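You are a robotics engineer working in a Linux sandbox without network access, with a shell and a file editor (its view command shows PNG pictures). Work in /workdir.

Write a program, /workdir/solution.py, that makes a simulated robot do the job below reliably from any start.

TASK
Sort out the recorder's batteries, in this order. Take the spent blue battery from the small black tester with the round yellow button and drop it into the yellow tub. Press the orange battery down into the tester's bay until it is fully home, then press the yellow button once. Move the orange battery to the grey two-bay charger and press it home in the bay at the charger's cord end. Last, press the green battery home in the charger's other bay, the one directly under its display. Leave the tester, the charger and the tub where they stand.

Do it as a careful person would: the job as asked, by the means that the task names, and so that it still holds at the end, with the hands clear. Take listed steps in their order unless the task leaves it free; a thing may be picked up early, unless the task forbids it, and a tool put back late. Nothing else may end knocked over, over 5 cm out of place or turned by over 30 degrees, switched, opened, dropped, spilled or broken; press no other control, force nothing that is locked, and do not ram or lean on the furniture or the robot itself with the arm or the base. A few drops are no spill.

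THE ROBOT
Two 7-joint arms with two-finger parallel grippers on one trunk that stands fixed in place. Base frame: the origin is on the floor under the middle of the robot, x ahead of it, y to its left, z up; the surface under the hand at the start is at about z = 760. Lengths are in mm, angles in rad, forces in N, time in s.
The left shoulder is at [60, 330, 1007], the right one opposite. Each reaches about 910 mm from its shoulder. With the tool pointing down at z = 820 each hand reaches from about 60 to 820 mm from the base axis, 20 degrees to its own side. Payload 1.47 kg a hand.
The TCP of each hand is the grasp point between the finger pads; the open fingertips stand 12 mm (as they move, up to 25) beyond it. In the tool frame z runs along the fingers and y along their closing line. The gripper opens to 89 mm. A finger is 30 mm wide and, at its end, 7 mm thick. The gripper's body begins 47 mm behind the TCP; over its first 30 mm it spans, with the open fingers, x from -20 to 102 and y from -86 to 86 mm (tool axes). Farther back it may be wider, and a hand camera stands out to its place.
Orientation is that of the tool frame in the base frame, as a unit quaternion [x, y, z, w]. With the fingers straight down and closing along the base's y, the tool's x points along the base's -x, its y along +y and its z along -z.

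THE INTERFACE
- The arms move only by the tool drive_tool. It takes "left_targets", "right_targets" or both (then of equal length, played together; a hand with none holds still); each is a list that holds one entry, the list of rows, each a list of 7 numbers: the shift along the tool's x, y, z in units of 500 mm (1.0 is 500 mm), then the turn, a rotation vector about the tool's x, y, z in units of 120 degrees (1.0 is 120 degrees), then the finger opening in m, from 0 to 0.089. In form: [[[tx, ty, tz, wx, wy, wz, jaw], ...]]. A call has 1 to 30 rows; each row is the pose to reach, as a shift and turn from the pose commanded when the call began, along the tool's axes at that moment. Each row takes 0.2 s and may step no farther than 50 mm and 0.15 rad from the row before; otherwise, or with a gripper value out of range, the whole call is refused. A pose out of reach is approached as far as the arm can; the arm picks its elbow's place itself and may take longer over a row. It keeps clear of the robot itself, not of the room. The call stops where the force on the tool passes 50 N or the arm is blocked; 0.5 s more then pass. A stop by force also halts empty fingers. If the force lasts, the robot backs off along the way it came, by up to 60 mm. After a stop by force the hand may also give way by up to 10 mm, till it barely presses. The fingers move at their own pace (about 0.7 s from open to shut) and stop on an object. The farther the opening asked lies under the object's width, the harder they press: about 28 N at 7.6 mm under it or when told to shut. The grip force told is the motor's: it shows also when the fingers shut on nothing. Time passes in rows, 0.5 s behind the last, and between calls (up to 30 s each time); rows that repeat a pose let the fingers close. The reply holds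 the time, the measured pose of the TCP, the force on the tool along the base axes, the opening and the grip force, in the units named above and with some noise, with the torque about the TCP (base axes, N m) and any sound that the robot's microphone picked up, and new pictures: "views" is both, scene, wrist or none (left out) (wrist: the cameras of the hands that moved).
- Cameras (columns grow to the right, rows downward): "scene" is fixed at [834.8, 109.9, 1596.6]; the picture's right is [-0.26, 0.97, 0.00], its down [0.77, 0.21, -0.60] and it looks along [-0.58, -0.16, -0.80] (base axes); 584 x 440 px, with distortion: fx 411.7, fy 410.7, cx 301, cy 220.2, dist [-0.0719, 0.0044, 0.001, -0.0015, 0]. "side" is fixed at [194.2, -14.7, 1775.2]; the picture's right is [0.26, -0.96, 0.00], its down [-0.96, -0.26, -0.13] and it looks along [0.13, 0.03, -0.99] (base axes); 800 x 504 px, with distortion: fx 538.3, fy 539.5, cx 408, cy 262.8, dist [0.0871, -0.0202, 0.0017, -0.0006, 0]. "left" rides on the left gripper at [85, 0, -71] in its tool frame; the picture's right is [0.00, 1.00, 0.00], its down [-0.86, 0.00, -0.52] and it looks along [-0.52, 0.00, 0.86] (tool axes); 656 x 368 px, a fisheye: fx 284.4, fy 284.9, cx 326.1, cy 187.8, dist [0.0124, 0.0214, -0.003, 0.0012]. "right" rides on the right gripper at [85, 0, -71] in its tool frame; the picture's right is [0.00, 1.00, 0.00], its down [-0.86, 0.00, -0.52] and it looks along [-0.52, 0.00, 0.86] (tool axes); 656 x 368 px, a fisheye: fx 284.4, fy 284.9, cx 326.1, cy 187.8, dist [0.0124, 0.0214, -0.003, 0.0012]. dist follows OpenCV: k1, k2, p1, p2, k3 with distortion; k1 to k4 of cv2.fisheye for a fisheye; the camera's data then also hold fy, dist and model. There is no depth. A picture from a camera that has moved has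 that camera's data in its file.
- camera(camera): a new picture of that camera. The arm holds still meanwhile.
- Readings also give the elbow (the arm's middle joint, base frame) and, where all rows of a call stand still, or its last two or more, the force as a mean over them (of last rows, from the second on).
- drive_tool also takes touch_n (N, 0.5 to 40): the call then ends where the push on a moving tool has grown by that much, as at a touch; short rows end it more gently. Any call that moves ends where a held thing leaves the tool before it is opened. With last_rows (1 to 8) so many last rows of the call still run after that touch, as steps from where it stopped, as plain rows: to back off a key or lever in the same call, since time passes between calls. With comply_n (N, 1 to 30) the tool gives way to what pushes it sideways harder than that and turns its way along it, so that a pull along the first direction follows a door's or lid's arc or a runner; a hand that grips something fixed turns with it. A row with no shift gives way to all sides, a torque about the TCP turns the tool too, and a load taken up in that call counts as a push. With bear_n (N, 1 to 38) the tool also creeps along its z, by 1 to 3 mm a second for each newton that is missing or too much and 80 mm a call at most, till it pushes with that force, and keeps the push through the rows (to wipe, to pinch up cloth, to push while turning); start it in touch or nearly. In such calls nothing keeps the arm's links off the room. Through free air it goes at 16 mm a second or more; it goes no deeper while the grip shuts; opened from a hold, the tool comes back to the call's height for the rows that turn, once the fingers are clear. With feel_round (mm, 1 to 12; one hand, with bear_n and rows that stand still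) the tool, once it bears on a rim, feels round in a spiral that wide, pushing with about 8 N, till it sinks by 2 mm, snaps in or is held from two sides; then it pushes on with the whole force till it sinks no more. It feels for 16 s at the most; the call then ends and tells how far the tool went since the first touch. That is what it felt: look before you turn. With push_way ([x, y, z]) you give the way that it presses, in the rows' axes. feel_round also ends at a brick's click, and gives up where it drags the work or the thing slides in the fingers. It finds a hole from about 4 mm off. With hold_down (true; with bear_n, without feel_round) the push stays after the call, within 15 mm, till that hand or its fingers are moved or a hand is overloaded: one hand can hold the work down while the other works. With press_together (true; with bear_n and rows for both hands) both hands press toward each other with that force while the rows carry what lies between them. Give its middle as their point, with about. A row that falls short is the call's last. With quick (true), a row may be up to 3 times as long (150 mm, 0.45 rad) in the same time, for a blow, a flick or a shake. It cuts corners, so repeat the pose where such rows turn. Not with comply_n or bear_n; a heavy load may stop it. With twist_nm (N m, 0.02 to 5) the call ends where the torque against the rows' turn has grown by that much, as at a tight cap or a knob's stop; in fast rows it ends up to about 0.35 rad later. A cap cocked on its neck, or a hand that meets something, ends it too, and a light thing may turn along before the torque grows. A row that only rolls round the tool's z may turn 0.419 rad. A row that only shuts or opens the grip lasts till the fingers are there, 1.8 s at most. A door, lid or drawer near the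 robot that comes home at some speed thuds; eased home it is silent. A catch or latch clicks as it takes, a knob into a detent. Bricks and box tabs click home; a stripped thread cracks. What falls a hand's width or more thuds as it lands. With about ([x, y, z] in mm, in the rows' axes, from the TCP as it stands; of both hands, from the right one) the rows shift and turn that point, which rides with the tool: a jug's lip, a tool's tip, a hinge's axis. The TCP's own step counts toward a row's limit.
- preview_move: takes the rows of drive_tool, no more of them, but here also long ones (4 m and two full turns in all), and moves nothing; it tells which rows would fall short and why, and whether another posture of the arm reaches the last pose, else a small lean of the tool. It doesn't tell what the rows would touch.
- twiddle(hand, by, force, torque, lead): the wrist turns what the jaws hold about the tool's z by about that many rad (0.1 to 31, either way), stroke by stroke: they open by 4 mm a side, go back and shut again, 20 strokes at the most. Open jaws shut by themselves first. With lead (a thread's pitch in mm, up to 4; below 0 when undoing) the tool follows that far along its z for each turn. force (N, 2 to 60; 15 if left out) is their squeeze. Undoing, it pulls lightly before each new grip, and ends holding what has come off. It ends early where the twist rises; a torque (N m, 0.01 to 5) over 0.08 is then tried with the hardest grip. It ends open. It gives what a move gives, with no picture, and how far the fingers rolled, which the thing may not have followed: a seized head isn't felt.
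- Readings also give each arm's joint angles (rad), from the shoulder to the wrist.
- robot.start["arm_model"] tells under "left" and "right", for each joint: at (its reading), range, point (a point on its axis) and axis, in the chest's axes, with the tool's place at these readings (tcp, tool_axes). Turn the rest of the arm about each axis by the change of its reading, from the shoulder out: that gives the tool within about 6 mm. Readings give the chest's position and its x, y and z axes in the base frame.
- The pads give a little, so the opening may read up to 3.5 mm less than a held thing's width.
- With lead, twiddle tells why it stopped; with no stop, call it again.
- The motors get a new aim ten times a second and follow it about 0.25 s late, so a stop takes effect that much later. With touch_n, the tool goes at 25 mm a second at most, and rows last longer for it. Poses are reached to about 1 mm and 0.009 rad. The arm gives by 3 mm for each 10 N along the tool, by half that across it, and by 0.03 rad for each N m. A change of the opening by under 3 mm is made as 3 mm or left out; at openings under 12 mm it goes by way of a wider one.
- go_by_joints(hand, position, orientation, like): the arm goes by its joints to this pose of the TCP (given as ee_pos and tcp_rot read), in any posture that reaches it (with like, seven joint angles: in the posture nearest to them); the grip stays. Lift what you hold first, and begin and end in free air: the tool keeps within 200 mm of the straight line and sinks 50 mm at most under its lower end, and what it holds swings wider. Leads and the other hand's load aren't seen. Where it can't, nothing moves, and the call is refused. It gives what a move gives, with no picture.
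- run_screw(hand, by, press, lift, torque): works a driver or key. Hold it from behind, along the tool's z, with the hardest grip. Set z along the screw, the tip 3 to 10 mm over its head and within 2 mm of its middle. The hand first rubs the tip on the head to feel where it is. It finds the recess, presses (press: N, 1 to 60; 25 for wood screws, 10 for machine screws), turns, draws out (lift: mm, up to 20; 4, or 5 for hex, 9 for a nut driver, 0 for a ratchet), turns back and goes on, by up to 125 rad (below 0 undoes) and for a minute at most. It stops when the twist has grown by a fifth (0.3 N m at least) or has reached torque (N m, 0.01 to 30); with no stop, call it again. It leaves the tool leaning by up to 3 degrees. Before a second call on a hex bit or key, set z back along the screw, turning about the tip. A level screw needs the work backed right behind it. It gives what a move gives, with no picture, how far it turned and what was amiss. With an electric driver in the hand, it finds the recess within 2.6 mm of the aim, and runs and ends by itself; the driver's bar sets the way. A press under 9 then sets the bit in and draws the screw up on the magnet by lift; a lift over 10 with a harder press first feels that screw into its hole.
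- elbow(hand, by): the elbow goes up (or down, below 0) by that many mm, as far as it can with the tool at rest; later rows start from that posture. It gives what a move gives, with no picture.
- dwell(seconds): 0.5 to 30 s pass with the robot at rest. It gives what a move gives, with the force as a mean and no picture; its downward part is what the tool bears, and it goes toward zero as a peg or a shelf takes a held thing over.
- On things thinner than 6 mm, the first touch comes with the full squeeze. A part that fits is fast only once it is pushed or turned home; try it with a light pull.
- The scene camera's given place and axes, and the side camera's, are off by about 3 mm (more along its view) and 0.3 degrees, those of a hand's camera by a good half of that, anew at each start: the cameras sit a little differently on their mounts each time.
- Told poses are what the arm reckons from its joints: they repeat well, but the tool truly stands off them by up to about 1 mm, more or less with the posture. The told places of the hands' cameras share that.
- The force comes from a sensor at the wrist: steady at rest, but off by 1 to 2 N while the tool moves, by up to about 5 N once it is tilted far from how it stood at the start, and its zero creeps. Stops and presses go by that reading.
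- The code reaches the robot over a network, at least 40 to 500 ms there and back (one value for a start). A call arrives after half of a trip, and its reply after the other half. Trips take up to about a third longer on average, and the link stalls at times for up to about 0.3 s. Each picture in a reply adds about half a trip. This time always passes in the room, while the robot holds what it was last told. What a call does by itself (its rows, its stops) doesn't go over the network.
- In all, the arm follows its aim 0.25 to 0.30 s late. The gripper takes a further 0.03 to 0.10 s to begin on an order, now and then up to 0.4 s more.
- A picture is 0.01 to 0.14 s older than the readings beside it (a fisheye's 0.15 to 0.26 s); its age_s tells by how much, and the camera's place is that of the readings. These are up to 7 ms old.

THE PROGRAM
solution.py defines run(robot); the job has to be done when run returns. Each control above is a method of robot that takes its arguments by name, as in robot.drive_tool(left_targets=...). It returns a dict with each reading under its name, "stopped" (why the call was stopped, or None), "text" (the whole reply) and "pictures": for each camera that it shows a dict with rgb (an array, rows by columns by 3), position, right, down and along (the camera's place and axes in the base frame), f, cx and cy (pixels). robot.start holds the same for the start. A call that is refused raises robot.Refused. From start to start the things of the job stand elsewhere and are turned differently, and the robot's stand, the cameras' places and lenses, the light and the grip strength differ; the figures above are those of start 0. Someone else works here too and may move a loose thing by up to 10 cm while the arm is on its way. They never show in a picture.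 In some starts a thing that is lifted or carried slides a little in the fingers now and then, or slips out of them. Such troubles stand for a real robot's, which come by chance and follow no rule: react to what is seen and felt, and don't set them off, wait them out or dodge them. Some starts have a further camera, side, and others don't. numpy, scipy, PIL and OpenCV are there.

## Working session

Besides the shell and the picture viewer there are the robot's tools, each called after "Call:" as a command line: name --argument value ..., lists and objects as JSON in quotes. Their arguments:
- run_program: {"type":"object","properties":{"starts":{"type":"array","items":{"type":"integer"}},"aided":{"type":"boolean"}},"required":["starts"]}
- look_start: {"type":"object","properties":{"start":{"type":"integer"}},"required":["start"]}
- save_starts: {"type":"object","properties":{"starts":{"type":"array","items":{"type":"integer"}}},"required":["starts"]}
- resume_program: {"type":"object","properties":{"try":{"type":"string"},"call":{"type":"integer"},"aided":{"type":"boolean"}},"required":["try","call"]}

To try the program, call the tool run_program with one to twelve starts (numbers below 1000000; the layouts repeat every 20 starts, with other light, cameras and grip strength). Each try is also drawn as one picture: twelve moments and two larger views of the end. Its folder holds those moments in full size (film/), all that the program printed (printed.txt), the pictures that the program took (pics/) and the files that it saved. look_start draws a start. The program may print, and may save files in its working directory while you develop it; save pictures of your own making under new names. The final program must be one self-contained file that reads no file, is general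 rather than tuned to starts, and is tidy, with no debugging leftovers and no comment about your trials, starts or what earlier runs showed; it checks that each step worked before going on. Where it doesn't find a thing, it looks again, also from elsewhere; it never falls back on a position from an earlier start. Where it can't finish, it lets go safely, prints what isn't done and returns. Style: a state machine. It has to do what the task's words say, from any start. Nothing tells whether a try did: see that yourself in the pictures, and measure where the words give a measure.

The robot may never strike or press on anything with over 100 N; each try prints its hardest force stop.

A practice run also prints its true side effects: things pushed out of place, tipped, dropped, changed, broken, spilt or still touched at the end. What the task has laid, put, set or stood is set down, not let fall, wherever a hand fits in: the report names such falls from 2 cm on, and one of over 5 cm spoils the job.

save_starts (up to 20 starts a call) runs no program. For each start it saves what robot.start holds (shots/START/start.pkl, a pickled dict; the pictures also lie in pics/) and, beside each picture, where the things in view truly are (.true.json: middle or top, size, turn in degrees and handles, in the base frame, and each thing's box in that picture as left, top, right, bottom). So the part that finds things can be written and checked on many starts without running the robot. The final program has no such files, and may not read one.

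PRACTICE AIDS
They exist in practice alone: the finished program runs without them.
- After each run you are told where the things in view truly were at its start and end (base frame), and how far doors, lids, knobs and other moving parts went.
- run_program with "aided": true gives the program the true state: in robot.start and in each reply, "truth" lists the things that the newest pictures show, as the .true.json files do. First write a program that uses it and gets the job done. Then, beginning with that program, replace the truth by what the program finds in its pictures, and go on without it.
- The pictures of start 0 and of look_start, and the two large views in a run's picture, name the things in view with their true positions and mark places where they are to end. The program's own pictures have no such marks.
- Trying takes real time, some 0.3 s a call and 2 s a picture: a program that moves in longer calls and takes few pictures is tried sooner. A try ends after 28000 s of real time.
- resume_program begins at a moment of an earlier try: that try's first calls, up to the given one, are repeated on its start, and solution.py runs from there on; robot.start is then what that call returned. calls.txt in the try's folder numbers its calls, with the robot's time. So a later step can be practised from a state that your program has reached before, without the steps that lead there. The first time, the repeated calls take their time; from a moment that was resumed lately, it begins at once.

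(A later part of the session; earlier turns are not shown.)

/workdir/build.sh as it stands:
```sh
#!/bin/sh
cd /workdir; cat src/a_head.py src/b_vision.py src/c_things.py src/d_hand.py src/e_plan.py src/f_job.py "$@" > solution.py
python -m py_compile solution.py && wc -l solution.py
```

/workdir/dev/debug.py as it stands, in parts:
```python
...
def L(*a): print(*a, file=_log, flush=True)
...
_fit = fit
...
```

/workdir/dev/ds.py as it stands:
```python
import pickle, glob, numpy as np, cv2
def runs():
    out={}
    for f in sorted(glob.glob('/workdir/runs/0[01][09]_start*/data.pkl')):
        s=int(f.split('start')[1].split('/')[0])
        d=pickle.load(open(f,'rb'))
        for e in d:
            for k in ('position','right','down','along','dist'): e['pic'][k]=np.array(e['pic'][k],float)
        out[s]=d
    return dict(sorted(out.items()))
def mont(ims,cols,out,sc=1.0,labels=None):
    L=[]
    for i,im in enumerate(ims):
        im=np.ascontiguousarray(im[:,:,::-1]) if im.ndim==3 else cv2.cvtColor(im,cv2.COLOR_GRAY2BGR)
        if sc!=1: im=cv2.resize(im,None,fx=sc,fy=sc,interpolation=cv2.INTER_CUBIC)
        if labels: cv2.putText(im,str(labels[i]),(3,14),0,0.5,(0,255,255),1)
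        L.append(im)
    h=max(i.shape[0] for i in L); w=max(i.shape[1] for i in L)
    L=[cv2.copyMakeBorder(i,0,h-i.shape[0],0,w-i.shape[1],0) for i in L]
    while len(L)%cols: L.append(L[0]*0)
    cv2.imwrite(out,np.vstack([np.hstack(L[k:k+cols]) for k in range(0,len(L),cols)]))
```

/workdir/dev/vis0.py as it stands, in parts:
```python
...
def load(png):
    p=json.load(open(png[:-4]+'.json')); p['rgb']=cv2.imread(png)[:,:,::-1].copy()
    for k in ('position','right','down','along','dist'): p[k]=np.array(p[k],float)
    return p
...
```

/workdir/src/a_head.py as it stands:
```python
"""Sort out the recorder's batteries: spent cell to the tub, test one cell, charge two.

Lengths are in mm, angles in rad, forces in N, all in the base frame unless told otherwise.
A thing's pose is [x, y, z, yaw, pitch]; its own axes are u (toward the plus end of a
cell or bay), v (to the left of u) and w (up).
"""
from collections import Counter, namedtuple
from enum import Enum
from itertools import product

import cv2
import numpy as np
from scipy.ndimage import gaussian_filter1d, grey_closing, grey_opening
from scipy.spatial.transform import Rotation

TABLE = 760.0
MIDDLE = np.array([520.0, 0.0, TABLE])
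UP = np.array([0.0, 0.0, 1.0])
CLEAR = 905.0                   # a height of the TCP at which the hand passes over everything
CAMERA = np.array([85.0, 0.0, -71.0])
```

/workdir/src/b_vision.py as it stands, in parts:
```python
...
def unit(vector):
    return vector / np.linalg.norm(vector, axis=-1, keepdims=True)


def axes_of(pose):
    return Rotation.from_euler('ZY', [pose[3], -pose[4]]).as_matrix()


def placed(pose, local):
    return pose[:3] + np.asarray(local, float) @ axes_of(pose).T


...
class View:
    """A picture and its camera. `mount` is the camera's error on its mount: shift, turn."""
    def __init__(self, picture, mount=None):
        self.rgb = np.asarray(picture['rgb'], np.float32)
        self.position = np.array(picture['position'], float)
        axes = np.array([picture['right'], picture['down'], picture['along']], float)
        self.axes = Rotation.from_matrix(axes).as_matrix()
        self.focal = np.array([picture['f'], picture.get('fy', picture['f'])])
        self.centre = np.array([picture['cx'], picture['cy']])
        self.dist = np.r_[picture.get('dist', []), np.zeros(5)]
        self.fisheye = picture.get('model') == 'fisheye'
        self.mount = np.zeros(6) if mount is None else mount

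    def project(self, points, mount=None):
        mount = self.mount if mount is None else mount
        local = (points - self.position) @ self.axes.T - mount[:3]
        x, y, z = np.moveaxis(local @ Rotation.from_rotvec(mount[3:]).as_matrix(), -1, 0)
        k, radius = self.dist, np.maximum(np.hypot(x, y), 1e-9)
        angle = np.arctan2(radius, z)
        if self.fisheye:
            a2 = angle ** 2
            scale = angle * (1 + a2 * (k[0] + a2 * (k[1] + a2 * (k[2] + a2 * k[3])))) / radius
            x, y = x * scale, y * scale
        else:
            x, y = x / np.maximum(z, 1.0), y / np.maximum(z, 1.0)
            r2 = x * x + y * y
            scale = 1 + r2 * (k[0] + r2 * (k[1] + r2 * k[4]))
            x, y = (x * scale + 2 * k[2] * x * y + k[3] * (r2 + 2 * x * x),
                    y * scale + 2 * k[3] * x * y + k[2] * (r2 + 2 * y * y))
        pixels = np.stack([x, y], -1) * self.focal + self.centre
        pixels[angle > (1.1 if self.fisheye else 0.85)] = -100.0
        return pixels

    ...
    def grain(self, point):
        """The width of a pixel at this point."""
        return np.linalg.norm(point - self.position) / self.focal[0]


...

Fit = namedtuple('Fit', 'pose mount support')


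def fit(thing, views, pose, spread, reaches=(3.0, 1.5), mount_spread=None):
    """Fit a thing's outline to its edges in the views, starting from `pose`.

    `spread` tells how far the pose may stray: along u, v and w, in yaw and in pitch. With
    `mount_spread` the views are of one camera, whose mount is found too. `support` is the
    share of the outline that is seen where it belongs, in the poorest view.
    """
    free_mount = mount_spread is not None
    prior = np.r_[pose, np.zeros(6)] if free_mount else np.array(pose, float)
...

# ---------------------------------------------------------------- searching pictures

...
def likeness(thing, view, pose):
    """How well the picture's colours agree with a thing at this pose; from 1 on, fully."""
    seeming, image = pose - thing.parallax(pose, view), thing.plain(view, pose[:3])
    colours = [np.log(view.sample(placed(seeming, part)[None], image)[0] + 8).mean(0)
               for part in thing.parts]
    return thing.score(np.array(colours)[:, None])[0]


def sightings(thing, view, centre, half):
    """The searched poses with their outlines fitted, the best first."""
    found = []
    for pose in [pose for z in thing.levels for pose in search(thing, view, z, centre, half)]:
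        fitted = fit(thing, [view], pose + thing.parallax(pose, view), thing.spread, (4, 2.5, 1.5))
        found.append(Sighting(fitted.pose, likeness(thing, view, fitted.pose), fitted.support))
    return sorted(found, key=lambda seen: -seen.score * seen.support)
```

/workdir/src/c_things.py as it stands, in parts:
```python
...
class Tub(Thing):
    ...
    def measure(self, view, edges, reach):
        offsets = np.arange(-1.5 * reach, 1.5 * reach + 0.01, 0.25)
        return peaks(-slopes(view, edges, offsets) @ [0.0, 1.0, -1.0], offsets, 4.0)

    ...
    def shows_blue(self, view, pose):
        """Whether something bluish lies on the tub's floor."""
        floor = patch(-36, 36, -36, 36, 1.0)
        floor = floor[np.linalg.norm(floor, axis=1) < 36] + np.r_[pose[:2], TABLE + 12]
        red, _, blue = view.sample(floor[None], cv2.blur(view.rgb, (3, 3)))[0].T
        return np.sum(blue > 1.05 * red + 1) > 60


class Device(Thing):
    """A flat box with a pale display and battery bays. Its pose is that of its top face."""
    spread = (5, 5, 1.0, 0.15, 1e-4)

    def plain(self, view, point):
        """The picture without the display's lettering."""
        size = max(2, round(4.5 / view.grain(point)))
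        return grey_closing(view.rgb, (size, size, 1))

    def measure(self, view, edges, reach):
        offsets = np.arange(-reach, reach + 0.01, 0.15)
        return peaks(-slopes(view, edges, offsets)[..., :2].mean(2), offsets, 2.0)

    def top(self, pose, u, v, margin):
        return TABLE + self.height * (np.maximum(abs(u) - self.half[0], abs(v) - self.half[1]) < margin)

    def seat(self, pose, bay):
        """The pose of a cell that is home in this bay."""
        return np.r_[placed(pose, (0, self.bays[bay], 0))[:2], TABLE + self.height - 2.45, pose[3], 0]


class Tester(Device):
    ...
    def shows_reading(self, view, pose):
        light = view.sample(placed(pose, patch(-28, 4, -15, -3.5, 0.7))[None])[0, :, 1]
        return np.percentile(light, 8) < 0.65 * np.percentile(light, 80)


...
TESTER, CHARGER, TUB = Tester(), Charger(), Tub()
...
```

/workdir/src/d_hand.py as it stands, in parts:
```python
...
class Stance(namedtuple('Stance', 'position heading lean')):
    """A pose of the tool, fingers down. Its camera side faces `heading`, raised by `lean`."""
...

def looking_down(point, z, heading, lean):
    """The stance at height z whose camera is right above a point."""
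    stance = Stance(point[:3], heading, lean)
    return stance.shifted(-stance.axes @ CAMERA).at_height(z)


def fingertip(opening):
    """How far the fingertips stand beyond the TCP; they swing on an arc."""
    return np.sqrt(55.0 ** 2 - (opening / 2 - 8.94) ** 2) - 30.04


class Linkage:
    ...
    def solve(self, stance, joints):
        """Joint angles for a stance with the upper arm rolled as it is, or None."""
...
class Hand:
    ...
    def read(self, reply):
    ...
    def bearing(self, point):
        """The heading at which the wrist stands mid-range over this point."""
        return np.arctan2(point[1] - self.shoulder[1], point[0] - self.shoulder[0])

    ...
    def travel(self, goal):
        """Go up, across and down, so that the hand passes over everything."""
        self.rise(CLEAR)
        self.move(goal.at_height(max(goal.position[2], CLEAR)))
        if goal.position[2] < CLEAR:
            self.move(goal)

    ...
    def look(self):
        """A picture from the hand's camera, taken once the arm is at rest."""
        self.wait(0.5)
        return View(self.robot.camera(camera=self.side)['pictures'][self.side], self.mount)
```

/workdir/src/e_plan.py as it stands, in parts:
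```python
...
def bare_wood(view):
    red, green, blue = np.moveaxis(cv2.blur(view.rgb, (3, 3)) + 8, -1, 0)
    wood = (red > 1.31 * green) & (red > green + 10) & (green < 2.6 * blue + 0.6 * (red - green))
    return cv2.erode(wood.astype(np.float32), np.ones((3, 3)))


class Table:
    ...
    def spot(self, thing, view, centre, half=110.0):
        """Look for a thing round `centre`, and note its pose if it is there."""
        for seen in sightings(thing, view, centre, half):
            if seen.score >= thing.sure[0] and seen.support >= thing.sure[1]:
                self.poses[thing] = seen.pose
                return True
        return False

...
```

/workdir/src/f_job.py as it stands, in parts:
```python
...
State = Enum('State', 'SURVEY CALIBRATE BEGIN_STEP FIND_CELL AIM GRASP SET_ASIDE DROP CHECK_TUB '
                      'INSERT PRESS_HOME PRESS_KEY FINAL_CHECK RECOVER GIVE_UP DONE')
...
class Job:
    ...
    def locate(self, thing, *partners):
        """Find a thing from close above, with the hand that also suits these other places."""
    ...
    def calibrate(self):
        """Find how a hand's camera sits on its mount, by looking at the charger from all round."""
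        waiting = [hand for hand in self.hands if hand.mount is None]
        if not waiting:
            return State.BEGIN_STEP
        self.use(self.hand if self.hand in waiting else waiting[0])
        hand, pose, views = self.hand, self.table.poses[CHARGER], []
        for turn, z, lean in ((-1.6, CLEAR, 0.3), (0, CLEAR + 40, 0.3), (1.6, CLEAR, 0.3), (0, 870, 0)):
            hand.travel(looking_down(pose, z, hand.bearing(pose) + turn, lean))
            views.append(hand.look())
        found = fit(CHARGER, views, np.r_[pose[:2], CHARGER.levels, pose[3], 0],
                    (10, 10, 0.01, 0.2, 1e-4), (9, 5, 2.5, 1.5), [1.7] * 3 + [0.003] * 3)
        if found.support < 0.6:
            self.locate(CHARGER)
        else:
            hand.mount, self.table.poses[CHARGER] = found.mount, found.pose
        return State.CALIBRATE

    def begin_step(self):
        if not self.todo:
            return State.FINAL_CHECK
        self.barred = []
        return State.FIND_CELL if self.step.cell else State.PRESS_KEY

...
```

```bash
cd /workdir/dev; cat > t4.py <<'EOF'
from vis0 import load
from ds import *
exec(''.join(open('../src/'+f).read() for f in ('a_head.py','b_vision.py','c_things.py','d_hand.py','e_plan.py')))
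np.set_printoptions(precision=2,suppress=True,linewidth=200)
D=runs(); ims=[]
for s,d in list(D.items())[:12]:
    e=[e for e in d if e['tag']==('orangeH' if s%2 else 'greenH')][0]; v=View(e['pic'])
    im=v.rgb.copy(); w=bare_wood(v); im[w<.5]=im[w<.5]*.5+[0,60,127]; ims.append(im.astype(np.uint8))
for s in (0,5,9,14):
    st=pickle.load(open(f'../shots/{s}/start.pkl','rb')); v=View(st['pictures']['scene'])
    im=v.rgb.copy(); w=bare_wood(v); im[w<.5]=im[w<.5]*.5+[0,60,127]; ims.append(im.astype(np.uint8)[72:])
mont(ims,4,'../v/t4.png',.7)
for f in ('013','016'):
    v=View(load(f'../runs/005_start0/pics/{f}_right.png')); print(TUB.shows_blue(v,np.array([295,-41,845,0,0.])))
for f in ('044','064','086','088','102'):
    v=View(load(f'../runs/007_start0/pics/{f}_right.png')); S=sightings(TESTER,v,(540,-90),30); print(f,TESTER.shows_reading(v,S[0].pose))
rng=np.random.default_rng(0)
for s,d in D.items():
    V=[View(e['pic']) for e in d if e['tag'] in ('chargerH','chargerC','chargerB','chargerD')]
    p=sightings(CHARGER,V[0],(465,0),100)[0].pose; p[2]=787
    f=fit(CHARGER,V,p,(10,10,.01,.2,1e-4),(9,5,2.5,1.5),[1.7]*3+[.003]*3); errs=[]
    for k in range(4):
        sh=rng.normal(0,3.0,3); W=[View(e['pic']) for e in d if e['tag'] in ('chargerH','chargerC','chargerB','chargerD')]
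        for w in W: w.position=w.position+sh@w.axes
        p=sightings(CHARGER,W[k],(465,0),100)[0].pose; p[2]=787
        g=fit(CHARGER,W,p,(10,10,.01,.2,1e-4),(9,5,2.5,1.5),[1.7]*3+[.003]*3); errs.append((np.abs(g.pose-f.pose)[:2].max(),g.support))
    print(s,f.pose,f.mount*[1,1,1,1e3,1e3,1e3],'%.2f'%f.support,np.array(errs).ravel())
EOF
OMP_NUM_THREADS=1 python t4.py
```

```text
True
True
044 False
064 False
086 True
088 True
102 False
1 [465.48 -49.7  787.     1.64  -0.  ] [-1.85 -1.49 -1.18 -8.41  1.7  10.06] 0.57 [0.   0.57 0.01 0.57 6.38 0.17 0.01 0.57]
2 [414.87 -49.54 787.     1.65  -0.  ] [ 0.31 -0.07  2.51  4.3   1.49 -5.28] 0.95 [6.64 0.43 0.01 0.93 0.01 0.95 0.02 0.95]
3 [516.27  -1.34 787.     1.65  -0.  ] [ 2.17  3.93  0.73  8.62 -2.42 -8.24] 0.79 [0.01 0.79 3.82 0.33 5.36 0.24 0.   0.79]
4 [415.42   0.75 787.     1.64  -0.  ] [-0.76  1.43 -1.56  4.47 -0.44  1.74] 0.93 [0.01 0.93 4.77 0.36 6.25 0.19 7.65 0.05]
5 [464.9    0.42 787.     1.64  -0.  ] [ 1.62  0.49  0.16 -5.02  0.66  0.08] 0.95 [0.05 0.95 4.23 0.43 6.04 0.1  4.85 0.05]
6 [464.02 -49.97 787.     1.64   0.  ] [-1.55 -0.22  2.05 -1.23  2.45 -2.6 ] 0.90 [0.   0.9  0.01 0.9  6.39 0.24 5.47 0.  ]
7 [515.13  50.94 787.     1.64  -0.  ] [ 2.21 -0.14 -0.95  4.08  0.63 -1.76] 0.71 [0.01 0.71 5.41 0.24 7.01 0.07 4.22 0.21]
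8 [464.67  50.11 787.     1.63   0.  ] [ 0.51  1.52 -0.03  2.81  3.94 11.21] 0.86 [5.57 0.21 0.   0.86 0.02 0.86 0.   0.86]
12 [464.38  -0.02 787.     1.64  -0.  ] [-0.76 -2.53  2.06 -3.46  0.91  1.22] 0.95 [0.02 0.95 0.   0.95 0.02 0.95 0.04 0.95]
13 [414.31 -50.21 787.     1.65   0.  ] [-0.66 -1.39  1.55 -3.97  5.34 -2.62] 0.95 [8.56 0.14 0.   0.95 0.01 0.95 0.   0.95]
15 [464.54  -1.16 787.     1.64   0.  ] [ 1.16 -1.99  1.06 -2.23 -4.11  0.44] 0.95 [0.   0.95 0.   0.95 4.74 0.14 0.   0.95]
16 [514.76  -1.15 787.     1.64  -0.  ] [ 2.91 -0.74 -4.75 -5.87 -1.98  2.36] 0.93 [ 0.02  0.93  5.5   0.21 10.57  0.14  0.01  0.93]
```

View /workdir/v/t4.png

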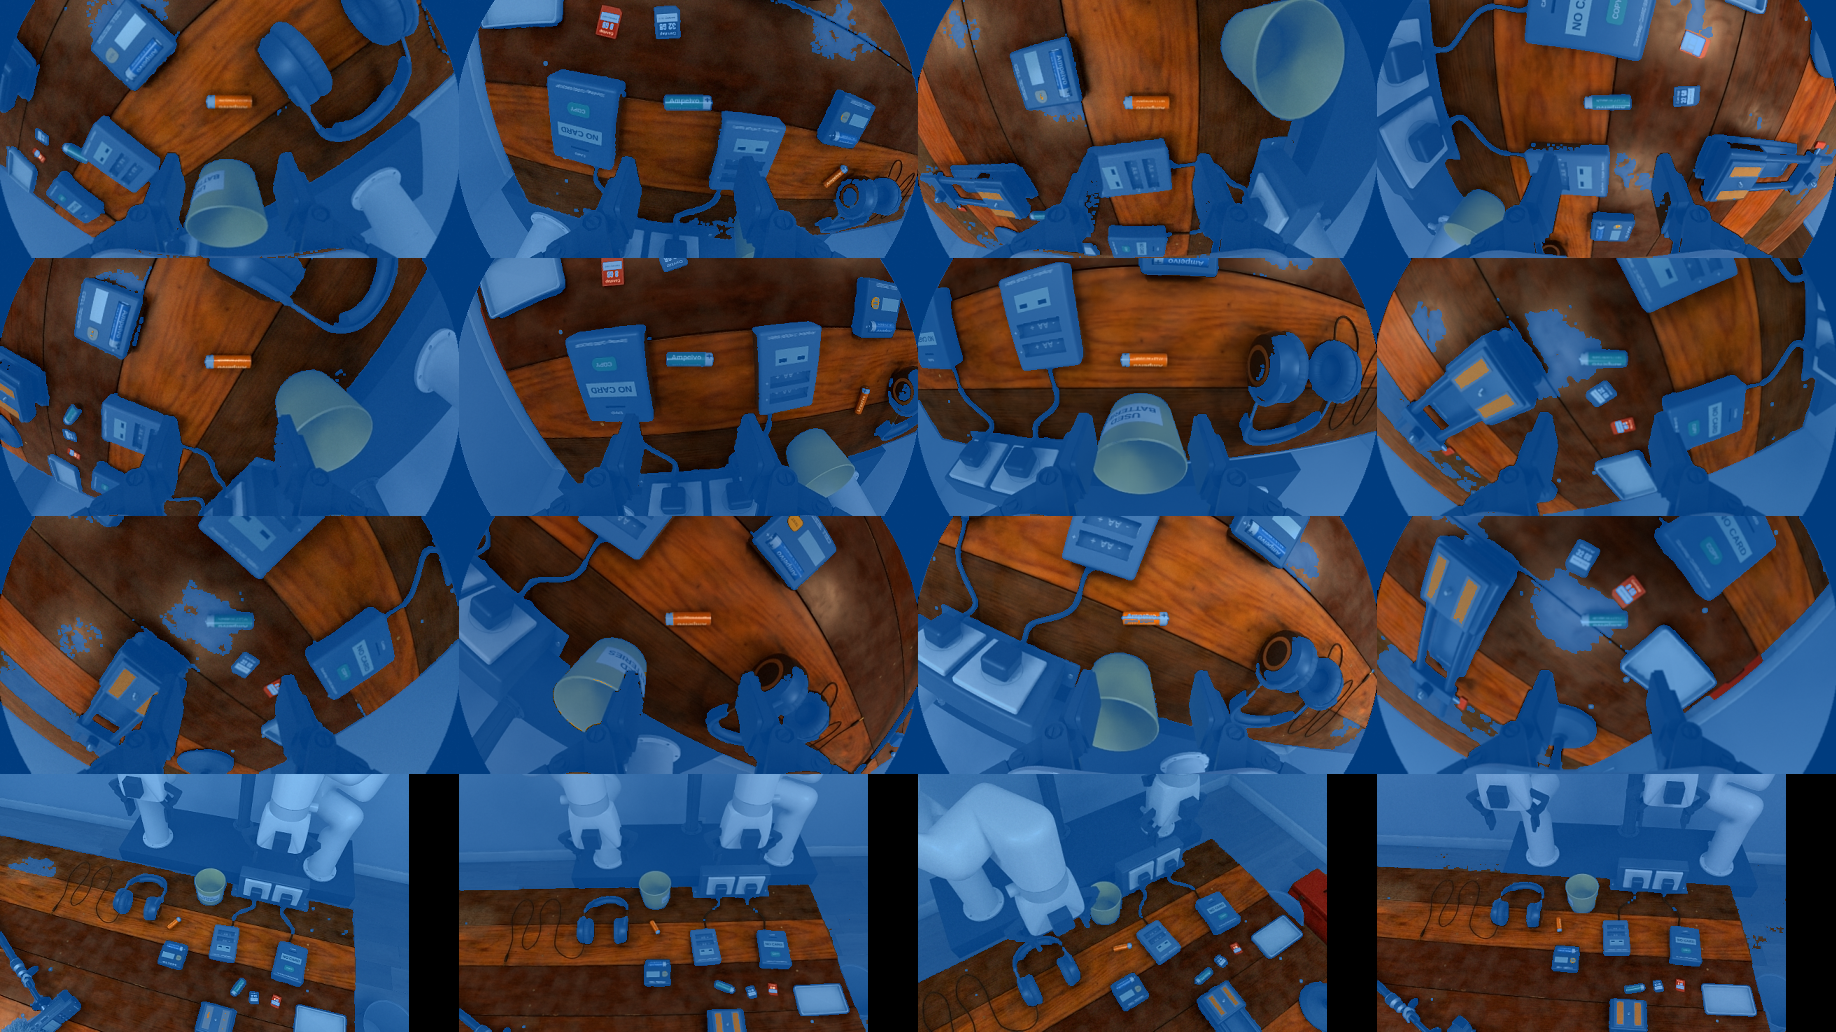

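```bash
cd /workdir/src; python - <<'EOF'
p='b_vision.py'; s=open(p).read()
a=s.index("Fit = namedtuple"); b=s.index("# ---------------------------------------------------------------- searching")
s=s[:a]+'''Fit = namedtuple('Fit', 'pose support')


def fit(thing, views, pose, spread, reaches):
    """Fit a thing's outline to its edges in the views, starting from `pose`.

    `spread` tells how far the pose may stray: along u, v and w, in yaw and in pitch.
    `support` is the share of the outline that is seen where it belongs, in the poorest view.
    """
    prior, nudge = pose, np.array([0.01, 0.01, 0.01, 1e-4, 1e-4])
    stiffness = np.diag(np.array(spread, float) ** -2)
    stiffness[:3, :3] = axes_of(pose) @ stiffness[:3, :3] @ axes_of(pose).T
    for reach in reaches:
        marks, goods = [], []
        for view in views:
            edges = thing.edges(pose, view)
            shift, good = thing.measure(view, edges, max(reach, 2 * view.grain(pose[:3])))
            seen = edges.middle + shift[:, None] * edges.across
            way = view.project(seen + edges.along) - view.project(seen - edges.along) + 1e-9
            local = (edges.middle - pose[:3]) @ axes_of(pose)
            marks.append((view, local, view.project(seen), unit(way[:, ::-1] * [1, -1])))
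            goods.append(good)
        good = np.concatenate(goods)

        def misfit(trial):
            return np.concatenate([((view.project(placed(trial, local)) - pixels) * normals).sum(1)
                                   for view, local, pixels, normals in marks])

        for tolerance in (3.0, 1.5, 0.8, 0.5, 0.5):
            error = misfit(pose)
            change = np.stack([misfit(pose + step) - error for step in np.diag(nudge)], 1) / nudge
            weight = good / (1 + (error / tolerance) ** 2) ** 2 / 0.3 ** 2
            pose = pose - np.linalg.solve(change.T @ (weight[:, None] * change) + stiffness,
                                          change.T @ (weight * error) + stiffness @ (pose - prior))
    close = (good & (np.abs(misfit(pose)) < 0.9)).reshape(len(views), -1)
    return Fit(pose, close.mean(1).min())


def mount_from(views, points, z):
    """A camera's error on its mount, from where one point at height z seemed in its views.

    Also gives the largest disagreement that is left between the views.
    """
    rows = []
    for view, point in zip(views, points):
        lever = np.cross(view.axes @ (point - view.position), np.eye(3)).T
        rows.append(np.hstack([-view.axes.T, view.axes.T @ lever, np.eye(3, 2)]))
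    rows, seemed = np.vstack(rows), (np.array(points) - z * UP).ravel()
    stiffness = np.diag(np.r_[[0.5 / 1.7] * 3, [0.5 / 0.003] * 3, 0, 0] ** 2)
    unknowns = np.linalg.solve(rows.T @ rows + stiffness, rows.T @ seemed)
    return unknowns[:6], np.abs(rows @ unknowns - seemed).max()


'''+s[b:]
s=s.replace("""    def project(self, points, mount=None):
        mount = self.mount if mount is None else mount
        local = (points - self.position) @ self.axes.T - mount[:3]
        x, y, z = np.moveaxis(local @ Rotation.from_rotvec(mount[3:]).as_matrix(), -1, 0)
""","""    def project(self, points):
        x, y, z = np.moveaxis((points - self.position) @ self.axes.T, -1, 0)
""")
s=s.replace("""        self.position = np.array(picture['position'], float)
        axes = np.array([picture['right'], picture['down'], picture['along']], float)
        self.axes = Rotation.from_matrix(axes).as_matrix()
""","""        mount = np.zeros(6) if mount is None else mount
        axes = Rotation.from_matrix([picture['right'], picture['down'], picture['along']])
        self.position = picture['position'] + mount[:3] @ axes.as_matrix()
        self.axes = (Rotation.from_rotvec(-mount[3:]) * axes).as_matrix()
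""")
s=s.replace("        self.mount = np.zeros(6) if mount is None else mount\n","")
open(p,'w').write(s)
p='c_things.py'; s=open(p).read()
s=s.replace("spread = (5, 5, 1.0, 0.15, 1e-4)","spread = (5, 5, 2.5, 0.15, 1e-4)")
open(p,'w').write(s)
p='f_job.py'; s=open(p).read()
a=s.index("        hand, pose, views = self.hand, self.table.poses[CHARGER], []"); b=s.index("    def begin_step")
s=s[:a]+'''        hand, pose, views, points = self.hand, self.table.poses[CHARGER], [], []
        for turn, z, lean in ((-1.6, 880, 0.1), (0, 930, 0.3), (1.6, 880, 0.1), (0, 870, 0)):
            hand.travel(looking_down(pose, z, hand.bearing(pose) + turn, lean))
            views.append(hand.look())
            if not self.table.spot(CHARGER, views[-1], pose, 30):
                self.locate(CHARGER)
                return State.CALIBRATE
            points.append(self.table.poses[CHARGER][:3])
        mount, disagreement = mount_from(views, points, TABLE + CHARGER.height)
        if disagreement < 1.5 + 0.2 * self.visits[State.CALIBRATE]:
            hand.mount = mount
        return State.CALIBRATE

'''+s[b:]
open(p,'w').write(s)
p='../dev/debug.py'; s=open(p).read()
a=s.index("def fit("); b=s.index("_bg =")
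s=s[:a]+'''def fit(thing, views, pose, spread, reaches):
    f = _fit(thing, views, pose, spread, reaches)
    if len(views) > 1: L(f'   fit {thing.name} {f.pose[:3]} {np.degrees(f.pose[3:])} u{f.support:.2f} like {likeness(thing, views[-1], f.pose):.2f}')
    if spread[0] == 0.5: L(f'      held {axes_of(pose).T @ (f.pose[:3]-pose[:3])} z {f.pose[2]:.1f} u{f.support:.2f} like {likeness(thing, views[-1], f.pose):.2f}')
    return f
_mf = mount_from
def mount_from(*a):
    m, d = _mf(*a); L('   mount', m*[1,1,1,1e3,1e3,1e3], f'{d:.2f}'); return m, d
'''+s[b:]
open(p,'w').write(s)
EOF
cd ../dev; cat > t5.py <<'EOF'
from ds import *
exec(''.join(open('../src/'+f).read() for f in ('a_head.py','b_vision.py','c_things.py','d_hand.py','e_plan.py')))
np.set_printoptions(precision=2,suppress=True,linewidth=200)
for s,d in runs().items():
    P=[e['pic'] for e in d if e['tag'] in ('chargerH','chargerC','chargerB','chargerD','chargerA')]
    V=[View(p) for p in P]
    pts=[sightings(CHARGER,v,(465,0),100)[0].pose[:3] for v in V]
    m,dis=mount_from(V,pts,787)
    q=np.array([sightings(CHARGER,View(p,m),(465,0),100)[0].pose[:3] for p in P])
    print(s,m*[1,1,1,1e3,1e3,1e3],'%.2f'%dis,q.mean(0),np.abs(q-q.mean(0)).max(0))
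EOF
OMP_NUM_THREADS=1 python t5.py; ../build.sh dev/debug.py
```

```text
1 [-1.14 -0.08 -1.03  0.66  0.31  0.86] 1.13 [465.6  -49.54 786.95] [0.57 0.81 1.18]
2 [ 0.36 -0.73  2.54 -0.03  0.32 -0.2 ] 0.41 [414.75 -49.58 787.07] [0.28 0.31 0.37]
3 [ 0.9   1.61  0.2  -1.39 -0.15 -0.99] 1.10 [516.46  -0.84 787.03] [1.12 0.99 0.66]
4 [-0.72  0.61 -1.62 -0.51 -0.28  0.2 ] 0.66 [415.21   0.69 786.96] [0.48 0.21 0.6 ]
5 [ 1.59  1.6   0.23  0.42  0.7  -0.02] 0.44 [464.89   0.45 786.97] [0.34 0.16 0.45]
6 [-1.19 -0.19  1.53 -0.7  -0.29 -0.07] 0.46 [464.   -49.97 787.06] [0.44 0.31 0.45]
7 [ 2.07 -0.34 -0.93  1.35 -0.09 -0.14] 0.99 [514.96  50.71 786.94] [0.75 0.99 0.88]
8 [ 1.1   0.88 -0.28 -0.26  1.93  2.02] 0.77 [464.75  49.91 786.99] [0.26 0.76 0.69]
12 [-0.44 -1.81  1.76  0.1  -0.36 -0.07] 0.98 [464.24  -0.01 787.07] [0.42 0.22 0.98]
13 [ 0.14 -0.57  1.42  0.78  0.64  0.09] 0.87 [414.28 -50.31 787.02] [0.21 0.36 0.9 ]
15 [ 0.23 -1.73  0.88 -0.44  0.23  0.43] 0.58 [464.52  -1.18 787.06] [0.34 0.51 0.55]
16 [ 2.29  0.56 -4.2   0.36  1.09  0.31] 0.66 [514.49  -1.15 786.86] [0.48 0.25 0.65]
1298 solution.py
```

Call:
run_program --starts '[3]'

```text
start 3: the program ran to its end; ended at 209 s after 140 calls; force stops 0; side effects: none; picture: runs/013_start3/film.png
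truly, at the start (base frame, mm): alkaline battery middle [569.0, -140.0, 779.0], turned 90.0 degrees; used battery tub middle [354.0, -149.0, 803.0], turned -165.0 degrees; rechargeable battery middle [484.0, -91.0, 767.0], turned -6.0 degrees; tester bay top [569.0, -140.0, 771.0], turned 90.0 degrees; test key middle [599.0, -119.0, 781.0], slid to -0.0 (shut 0.0, open 1.0); rear charger bay top [487.0, -2.0, 777.0], turned 94.0 degrees; rechargeable battery middle [718.0, 120.0, 767.0], turned 8.0 degrees; front charger bay top [509.0, 0.0, 777.0], turned 94.0 degrees; card backup drive plug middle [337.0, 158.0, 828.0], turned 90.0 degrees; battery charger plug middle [337.0, 62.0, 828.0], turned 90.0 degrees; card backup drive cord middle [400.0, 182.0, 768.0]; battery charger cord middle [394.0, 31.0, 768.0]; copy key middle [554.0, 198.0, 792.0], slid to -0.0 (shut 0.0, open 1.0); card backup drive middle [530.0, 200.0, 776.0], turned 85.0 degrees; battery charger middle [515.0, 0.0, 773.0], turned 94.0 degrees; headphones middle [421.0, -300.0, 800.0], turned 90.0 degrees
truly, at the end (base frame, mm): alkaline battery middle [569.0, -140.0, 779.0], turned 90.0 degrees; used battery tub middle [354.0, -149.0, 803.0], turned -165.0 degrees; rechargeable battery middle [484.0, -91.0, 767.0], turned -6.0 degrees; tester bay top [569.0, -140.0, 771.0], turned 90.0 degrees; test key middle [599.0, -119.0, 781.0], slid to -0.0 (shut 0.0, open 1.0); rear charger bay top [487.0, -2.0, 777.0], turned 94.0 degrees; rechargeable battery middle [718.0, 120.0, 767.0], turned 8.0 degrees; front charger bay top [509.0, 0.0, 777.0], turned 94.0 degrees; headphones middle [421.0, -300.0, 800.0], turned 90.0 degrees; card backup drive plug middle [337.0, 158.0, 828.0], turned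 90.0 degrees; card backup drive cord middle [400.0, 182.0, 768.0]; headphone cable middle [429.0, -519.0, 762.0]; battery charger plug middle [337.0, 62.0, 828.0], turned 90.0 degrees; card backup drive middle [530.0, 200.0, 776.0], turned 85.0 degrees; copy key middle [554.0, 198.0, 792.0], slid to -0.0 (shut 0.0, open 1.0); headphone plug middle [546.0, -590.0, 764.0], turned 90.0 degrees
truly, parts that move: test key slides from 0 (shut) to 1 (open) mm: -0 at the start, -0 to -0 on the way, -0 at the end; copy key slides from 0 (shut) to 1 (open) mm: -0 at the start, -0 to -0 on the way, -0 at the end
Not done: drop the blue battery into the tub.
Not done: press the orange battery home in the tester.
Not done: press the yellow button once.
Not done: press the orange battery home at the cord end.
Not done: press the green battery home under the display.
```

```bash
cd /workdir; head -70 runs/013_start3/log.txt | cut -c1-220
```

```text
== survey t=0 right todo=5
   l 12 to [ 348.9  243.1 1069.7] h-90 l-0.00 err [-0.9  0.  -0.1] w88.8 q7 -1.3  
   l 12 to [ 330.  350. 1050.] h0 l0.00 err [ 0.8 -0.6 -0.6] w88.8 q7 -0.1  
   see charger 450 1.1s [507.   -3.2 787.6] 94.2 s1.24 u1.00; [529.4 201.8 786.6] -108.7 s0.76 u0.40;
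   see charger 450 0.7s [512.3   0.6 785.2] 93.8 s1.24 u1.00; [497.7  -7.7 787.4] -21.0 s0.55 u0.43;
   see charger 450 0.8s [511.8  -3.1 787.5] 94.3 s1.25 u0.98; [494.5 -17.9 787.3] -115.5 s0.76 u0.33;
   see charger 450 1.5s [512.9   2.3 785.8] 94.0 s1.21 u1.00; [538.9 194.8 786.9] -72.6 s0.86 u0.26;
   r 19 to [462.7 -41.  905. ] h40 l0.25 err [-0.2  0.7  0. ] w88.8 q7 -0.1  
   look
   see charger 110.0 0.5s [514.8   0.2 786.1] 94.0 s1.21 u1.00; [ 588.1 -142.   789.2] -109.4 s0.63 u0.29;
   see tester 450 0.9s [ 583.6 -143.1  781.2] 90.0 s1.20 u1.00; [ 571.7 -164.   780.7] -86.9 s0.17 u0.81;
   see tester 450 0.6s [ 585.5 -139.6  781.6] 89.5 s0.74 u1.00; [484.1 -30.4 780.2] -83.6 s0.12 u0.62;
   see tester 450 0.6s [ 587.2 -143.1  781.7] 89.6 s1.14 u1.00; [482.7 -22.4 780.6] -87.2 s-0.17 u0.38;
   see tester 450 1.2s [ 587.9 -137.5  780.4] 89.9 s1.17 u1.00; [735.1 127.  780.6] -6.9 s0.02 u0.38;
   r 4 to [ 522.7 -165.2  905. ] h20 l0.25 err [-0.1 -1.1 -0.5] w88.8 q7 -0.0  
   look
   see tester 110.0 0.3s [ 589.9 -139.5  778.5] 90.0 s1.17 u1.00; [ 446.9 -295.   780.4] -142.2 s-0.06 u0.19;
   see tub 450 0.2s [ 430.  -130.3  845.2] 2.0 s0.58 u0.25; [ 420.4 -117.6  845.1] -0.0 s0.42 u0.33;
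   see tub 450 0.1s [ 352.8 -149.   843.9] -2.0 s1.00 u0.96; [ 352.9 -148.9  844. ] 4.0 s1.00 u0.96;
   see tub 450 0.1s [ 352.5 -150.8  845.8] 4.0 s0.95 u0.88; [ 352.5 -151.   845.7] 2.0 s0.95 u0.88;
   see tub 450 0.2s [ 353.3 -147.   844.8] -2.0 s1.09 u0.88; [ 353.3 -147.   844.7] -6.0 s1.08 u0.88;
   r 7 to [ 291.9 -126.8  905. ] h-20 l0.25 err [ 0.3 -0.2  0. ] w88.8 q7 1.3  
   look
   see tub 110.0 0.1s [ 353.7 -149.1  842.2] -2.0 s0.95 u1.00; [ 353.7 -149.1  842.2] -2.0 s0.95 u1.00;
== calibrate t=26 right todo=5
   r 8 to [471.1  64.2 905. ] h-56 l0.10 err [0.  0.2 0.9] w88.8 q7 1.9  
   r 1 to [471.1  64.2 880. ] h-56 l0.10 err [-0.1  0.1  0.1] w88.8 q7 1.9  
   look
   see charger 30 0.3s [607.   61.3 790.4] -24.2 s0.29 u0.36; [586.8  48.2 785.5] 13.7 s0.30 u0.21;
   r 2 to [469.6  66.3 905. ] h-56 l0.10 err [ 0.2 -0.  -1.7] w88.8 q7 1.9  
   r 13 to [465.1 -41.4 905. ] h40 l0.25 err [-0.  -0.4  0.8] w88.8 q7 -0.1  
   look
   see charger 110.0 0.4s [515.2   0.2 785.9] 94.0 s1.21 u1.00; [ 589.3 -142.6  786.6] -109.1 s0.58 u0.26;
== calibrate t=37 right todo=5
   r 13 to [471.6  64.2 905. ] h-56 l0.10 err [ 0.8  0.9 -0.3] w88.8 q7 1.9  
   r 1 to [471.6  64.2 880. ] h-56 l0.10 err [-1.2 -0.5 -0.8] w88.8 q7 1.9  
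   look
   see charger 30 0.3s [612.5  58.1 790.4] -33.0 s0.29 u0.36; [516.5   9.4 787.7] -64.8 s0.22 u0.29;
   r 2 to [469.1  66.  905. ] h-56 l0.11 err [ 0.1 -0.1  0. ] w88.8 q7 1.9  
   r 13 to [465.6 -41.4 905. ] h40 l0.25 err [ 0.4 -0.8 -0.7] w88.8 q7 -0.1  
   look
   see charger 110.0 0.4s [515.    0.1 786.2] 94.0 s1.21 u1.00; [ 593.5 -131.6  795. ] -92.4 s0.69 u0.31;
== calibrate t=49 right todo=5
   r 13 to [471.4  64.2 905. ] h-56 l0.10 err [ 0.7 -0.3  0.3] w88.8 q7 1.9  
   r 1 to [471.4  64.2 880. ] h-56 l0.10 err [0.1 0.4 1.3] w88.8 q7 1.9  
   look
   see charger 30 0.3s [609.5  61.  789.8] -25.3 s0.33 u0.36; [499.9  12.9 791.1] -51.7 s0.37 u0.29;
   r 2 to [469.9  66.5 905. ] h-56 l0.10 err [-0.7  0.4 -0.2] w88.8 q7 1.9  
   r 13 to [465.4 -41.5 905. ] h40 l0.25 err [ 0.2 -0.5 -0.6] w88.8 q7 -0.1  
   look
   see charger 110.0 0.4s [514.9   0.1 786. ] 94.0 s1.21 u1.00; [ 589.3 -142.8  786.6] -108.7 s0.57 u0.29;
== calibrate t=60 right todo=5
   r 13 to [471.2  64.1 905. ] h-56 l0.10 err [-0.1  0.1  0.1] w88.8 q7 1.9  
   r 1 to [471.2  64.1 880. ] h-56 l0.10 err [-0.  -0.   0.2] w88.8 q7 1.9  
   look
   see charger 30 0.3s [499.7  13.8 790.2] -50.9 s0.33 u0.36; [613.1  59.7 788.5] -27.7 s0.27 u0.29;
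   r 2 to [469.8  66.2 905. ] h-56 l0.10 err [-0.3  0.1 -0.5] w88.8 q7 1.9  
   r 13 to [465.2 -41.5 905. ] h40 l0.25 err [ 0.5 -0.5 -0.1] w88.8 q7 -0.1  
   look
   see charger 110.0 0.4s [515.2   0.1 786. ] 94.0 s1.21 u1.00; [ 589.3 -141.5  788.8] -107.7 s0.76 u0.24;
== calibrate t=71 right todo=5
   r 13 to [471.5  64.1 905. ] h-56 l0.10 err [-0.2  0.2  0.3] w88.8 q7 1.9  
   r 1 to [471.5  64.1 880. ] h-56 l0.10 err [ 0.2 -0.2  0. ] w88.8 q7 1.9  
   look
   see charger 30 0.3s [612.7  63.5 781.9] -23.4 s0.33 u0.33; [587.9  47.4 783.9] 22.7 s0.36 u0.26;
   r 2 to [470.5  66.2 905. ] h-55 l0.10 err [-0.2  0.1 -0.1] w88.8 q7 1.9  
   r 13 to [465.5 -41.6 905. ] h40 l0.25 err [-0.  -0.1  0.8] w88.8 q7 -0.1  
   look
   see charger 110.0 0.3s [515.1   0.2 785.8] 94.0 s1.21 u1.00; [ 589.4 -141.1  788.9] -107.8 s0.76 u0.19;
== calibrate t=83 right todo=5
```

```bash
cd /workdir/src; python - <<'EOF'
p='d_hand.py'; s=open(p).read()
a=s.index("def looking_down"); b=s.index("def fingertip")
s=s[:a]+'''def looking_at(point, z, heading, lean):
    """The stance at height z that has a point well in its picture, clear of the fingers."""
    axes = Stance(point[:3], heading, lean).axes
    camera, sight = axes @ CAMERA, axes @ [-0.26, 0.0, 1.0]
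    return Stance(point[:3] - camera + sight * (z + camera[2] - point[2]) / sight[2], heading, lean)


'''+s[b:]
open(p,'w').write(s)
p='f_job.py'; s=open(p).read()
s=s.replace("looking_down","looking_at")
a=s.index("        for turn, z, lean in ((-1.6"); b=s.index("    def begin_step")
s=s[:a]+'''        for turn, z, lean in ((-1.6, 870, 0.1), (0, 930, 0.25), (1.6, 870, 0.1), (0, 870, 0)):
            hand.travel(looking_at(pose, z, hand.bearing(pose) + turn, lean))
            view = hand.look()
            if self.table.spot(CHARGER, view, pose, 30):
                views.append(view)
                points.append(self.table.poses[CHARGER][:3])
        if len(views) >= 3:
            mount, disagreement = mount_from(views, points, TABLE + CHARGER.height)
            if disagreement < 1.3 + 0.2 * self.visits[State.CALIBRATE]:
                hand.mount = mount
                return State.CALIBRATE
        self.locate(CHARGER)
        return State.CALIBRATE

'''+s[b:]
open(p,'w').write(s)
EOF
../build.sh dev/debug.py
```

```text
1301 solution.py
```

Call:
run_program --starts '[3]'

```text
start 3: the program ran to its end; ended at 211 s after 182 calls; force stops 0; side effects: none; picture: runs/014_start3/film.png
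truly, at the start (base frame, mm): alkaline battery middle [569.0, -140.0, 779.0], turned 90.0 degrees; used battery tub middle [354.0, -149.0, 803.0], turned -165.0 degrees; rechargeable battery middle [484.0, -91.0, 767.0], turned -6.0 degrees; tester bay top [569.0, -140.0, 771.0], turned 90.0 degrees; test key middle [599.0, -119.0, 781.0], slid to -0.0 (shut 0.0, open 1.0); rear charger bay top [487.0, -2.0, 777.0], turned 94.0 degrees; rechargeable battery middle [718.0, 120.0, 767.0], turned 8.0 degrees; front charger bay top [509.0, 0.0, 777.0], turned 94.0 degrees; card backup drive plug middle [337.0, 158.0, 828.0], turned 90.0 degrees; battery charger plug middle [337.0, 62.0, 828.0], turned 90.0 degrees; card backup drive cord middle [400.0, 182.0, 768.0]; battery charger cord middle [394.0, 31.0, 768.0]; copy key middle [554.0, 198.0, 792.0], slid to -0.0 (shut 0.0, open 1.0); card backup drive middle [530.0, 200.0, 776.0], turned 85.0 degrees; battery charger middle [515.0, 0.0, 773.0], turned 94.0 degrees; headphones middle [421.0, -300.0, 800.0], turned 90.0 degrees
truly, at the end (base frame, mm): alkaline battery middle [420.0, -60.0, 767.0], turned 128.0 degrees; used battery tub middle [354.0, -149.0, 803.0], turned -165.0 degrees; rechargeable battery middle [484.0, -91.0, 767.0], turned -6.0 degrees; tester bay top [568.0, -139.0, 771.0], turned 91.0 degrees; test key middle [598.0, -118.0, 781.0], slid to -0.0 (shut 0.0, open 1.0); rear charger bay top [487.0, -2.0, 777.0], turned 94.0 degrees; rechargeable battery middle [718.0, 120.0, 767.0], turned 8.0 degrees; front charger bay top [509.0, 0.0, 777.0], turned 94.0 degrees; headphones middle [421.0, -300.0, 800.0], turned 90.0 degrees; card backup drive plug middle [337.0, 158.0, 828.0], turned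 90.0 degrees; card backup drive cord middle [400.0, 182.0, 768.0]; headphone cable middle [429.0, -519.0, 762.0]; battery charger plug middle [337.0, 62.0, 828.0], turned 90.0 degrees; card backup drive middle [530.0, 200.0, 776.0], turned 85.0 degrees; copy key middle [554.0, 198.0, 792.0], slid to -0.0 (shut 0.0, open 1.0); headphone plug middle [546.0, -590.0, 764.0], turned 90.0 degrees
truly, parts that move: test key slides from 0 (shut) to 1 (open) mm: -0 at the start, -0 to -0 on the way, -0 at the end; copy key slides from 0 (shut) to 1 (open) mm: -0 at the start, -0 to -0 on the way, -0 at the end
Not done: drop the blue battery into the tub.
Not done: press the orange battery home in the tester.
Not done: press the yellow button once.
Not done: press the orange battery home at the cord end.
Not done: press the green battery home under the display.
```

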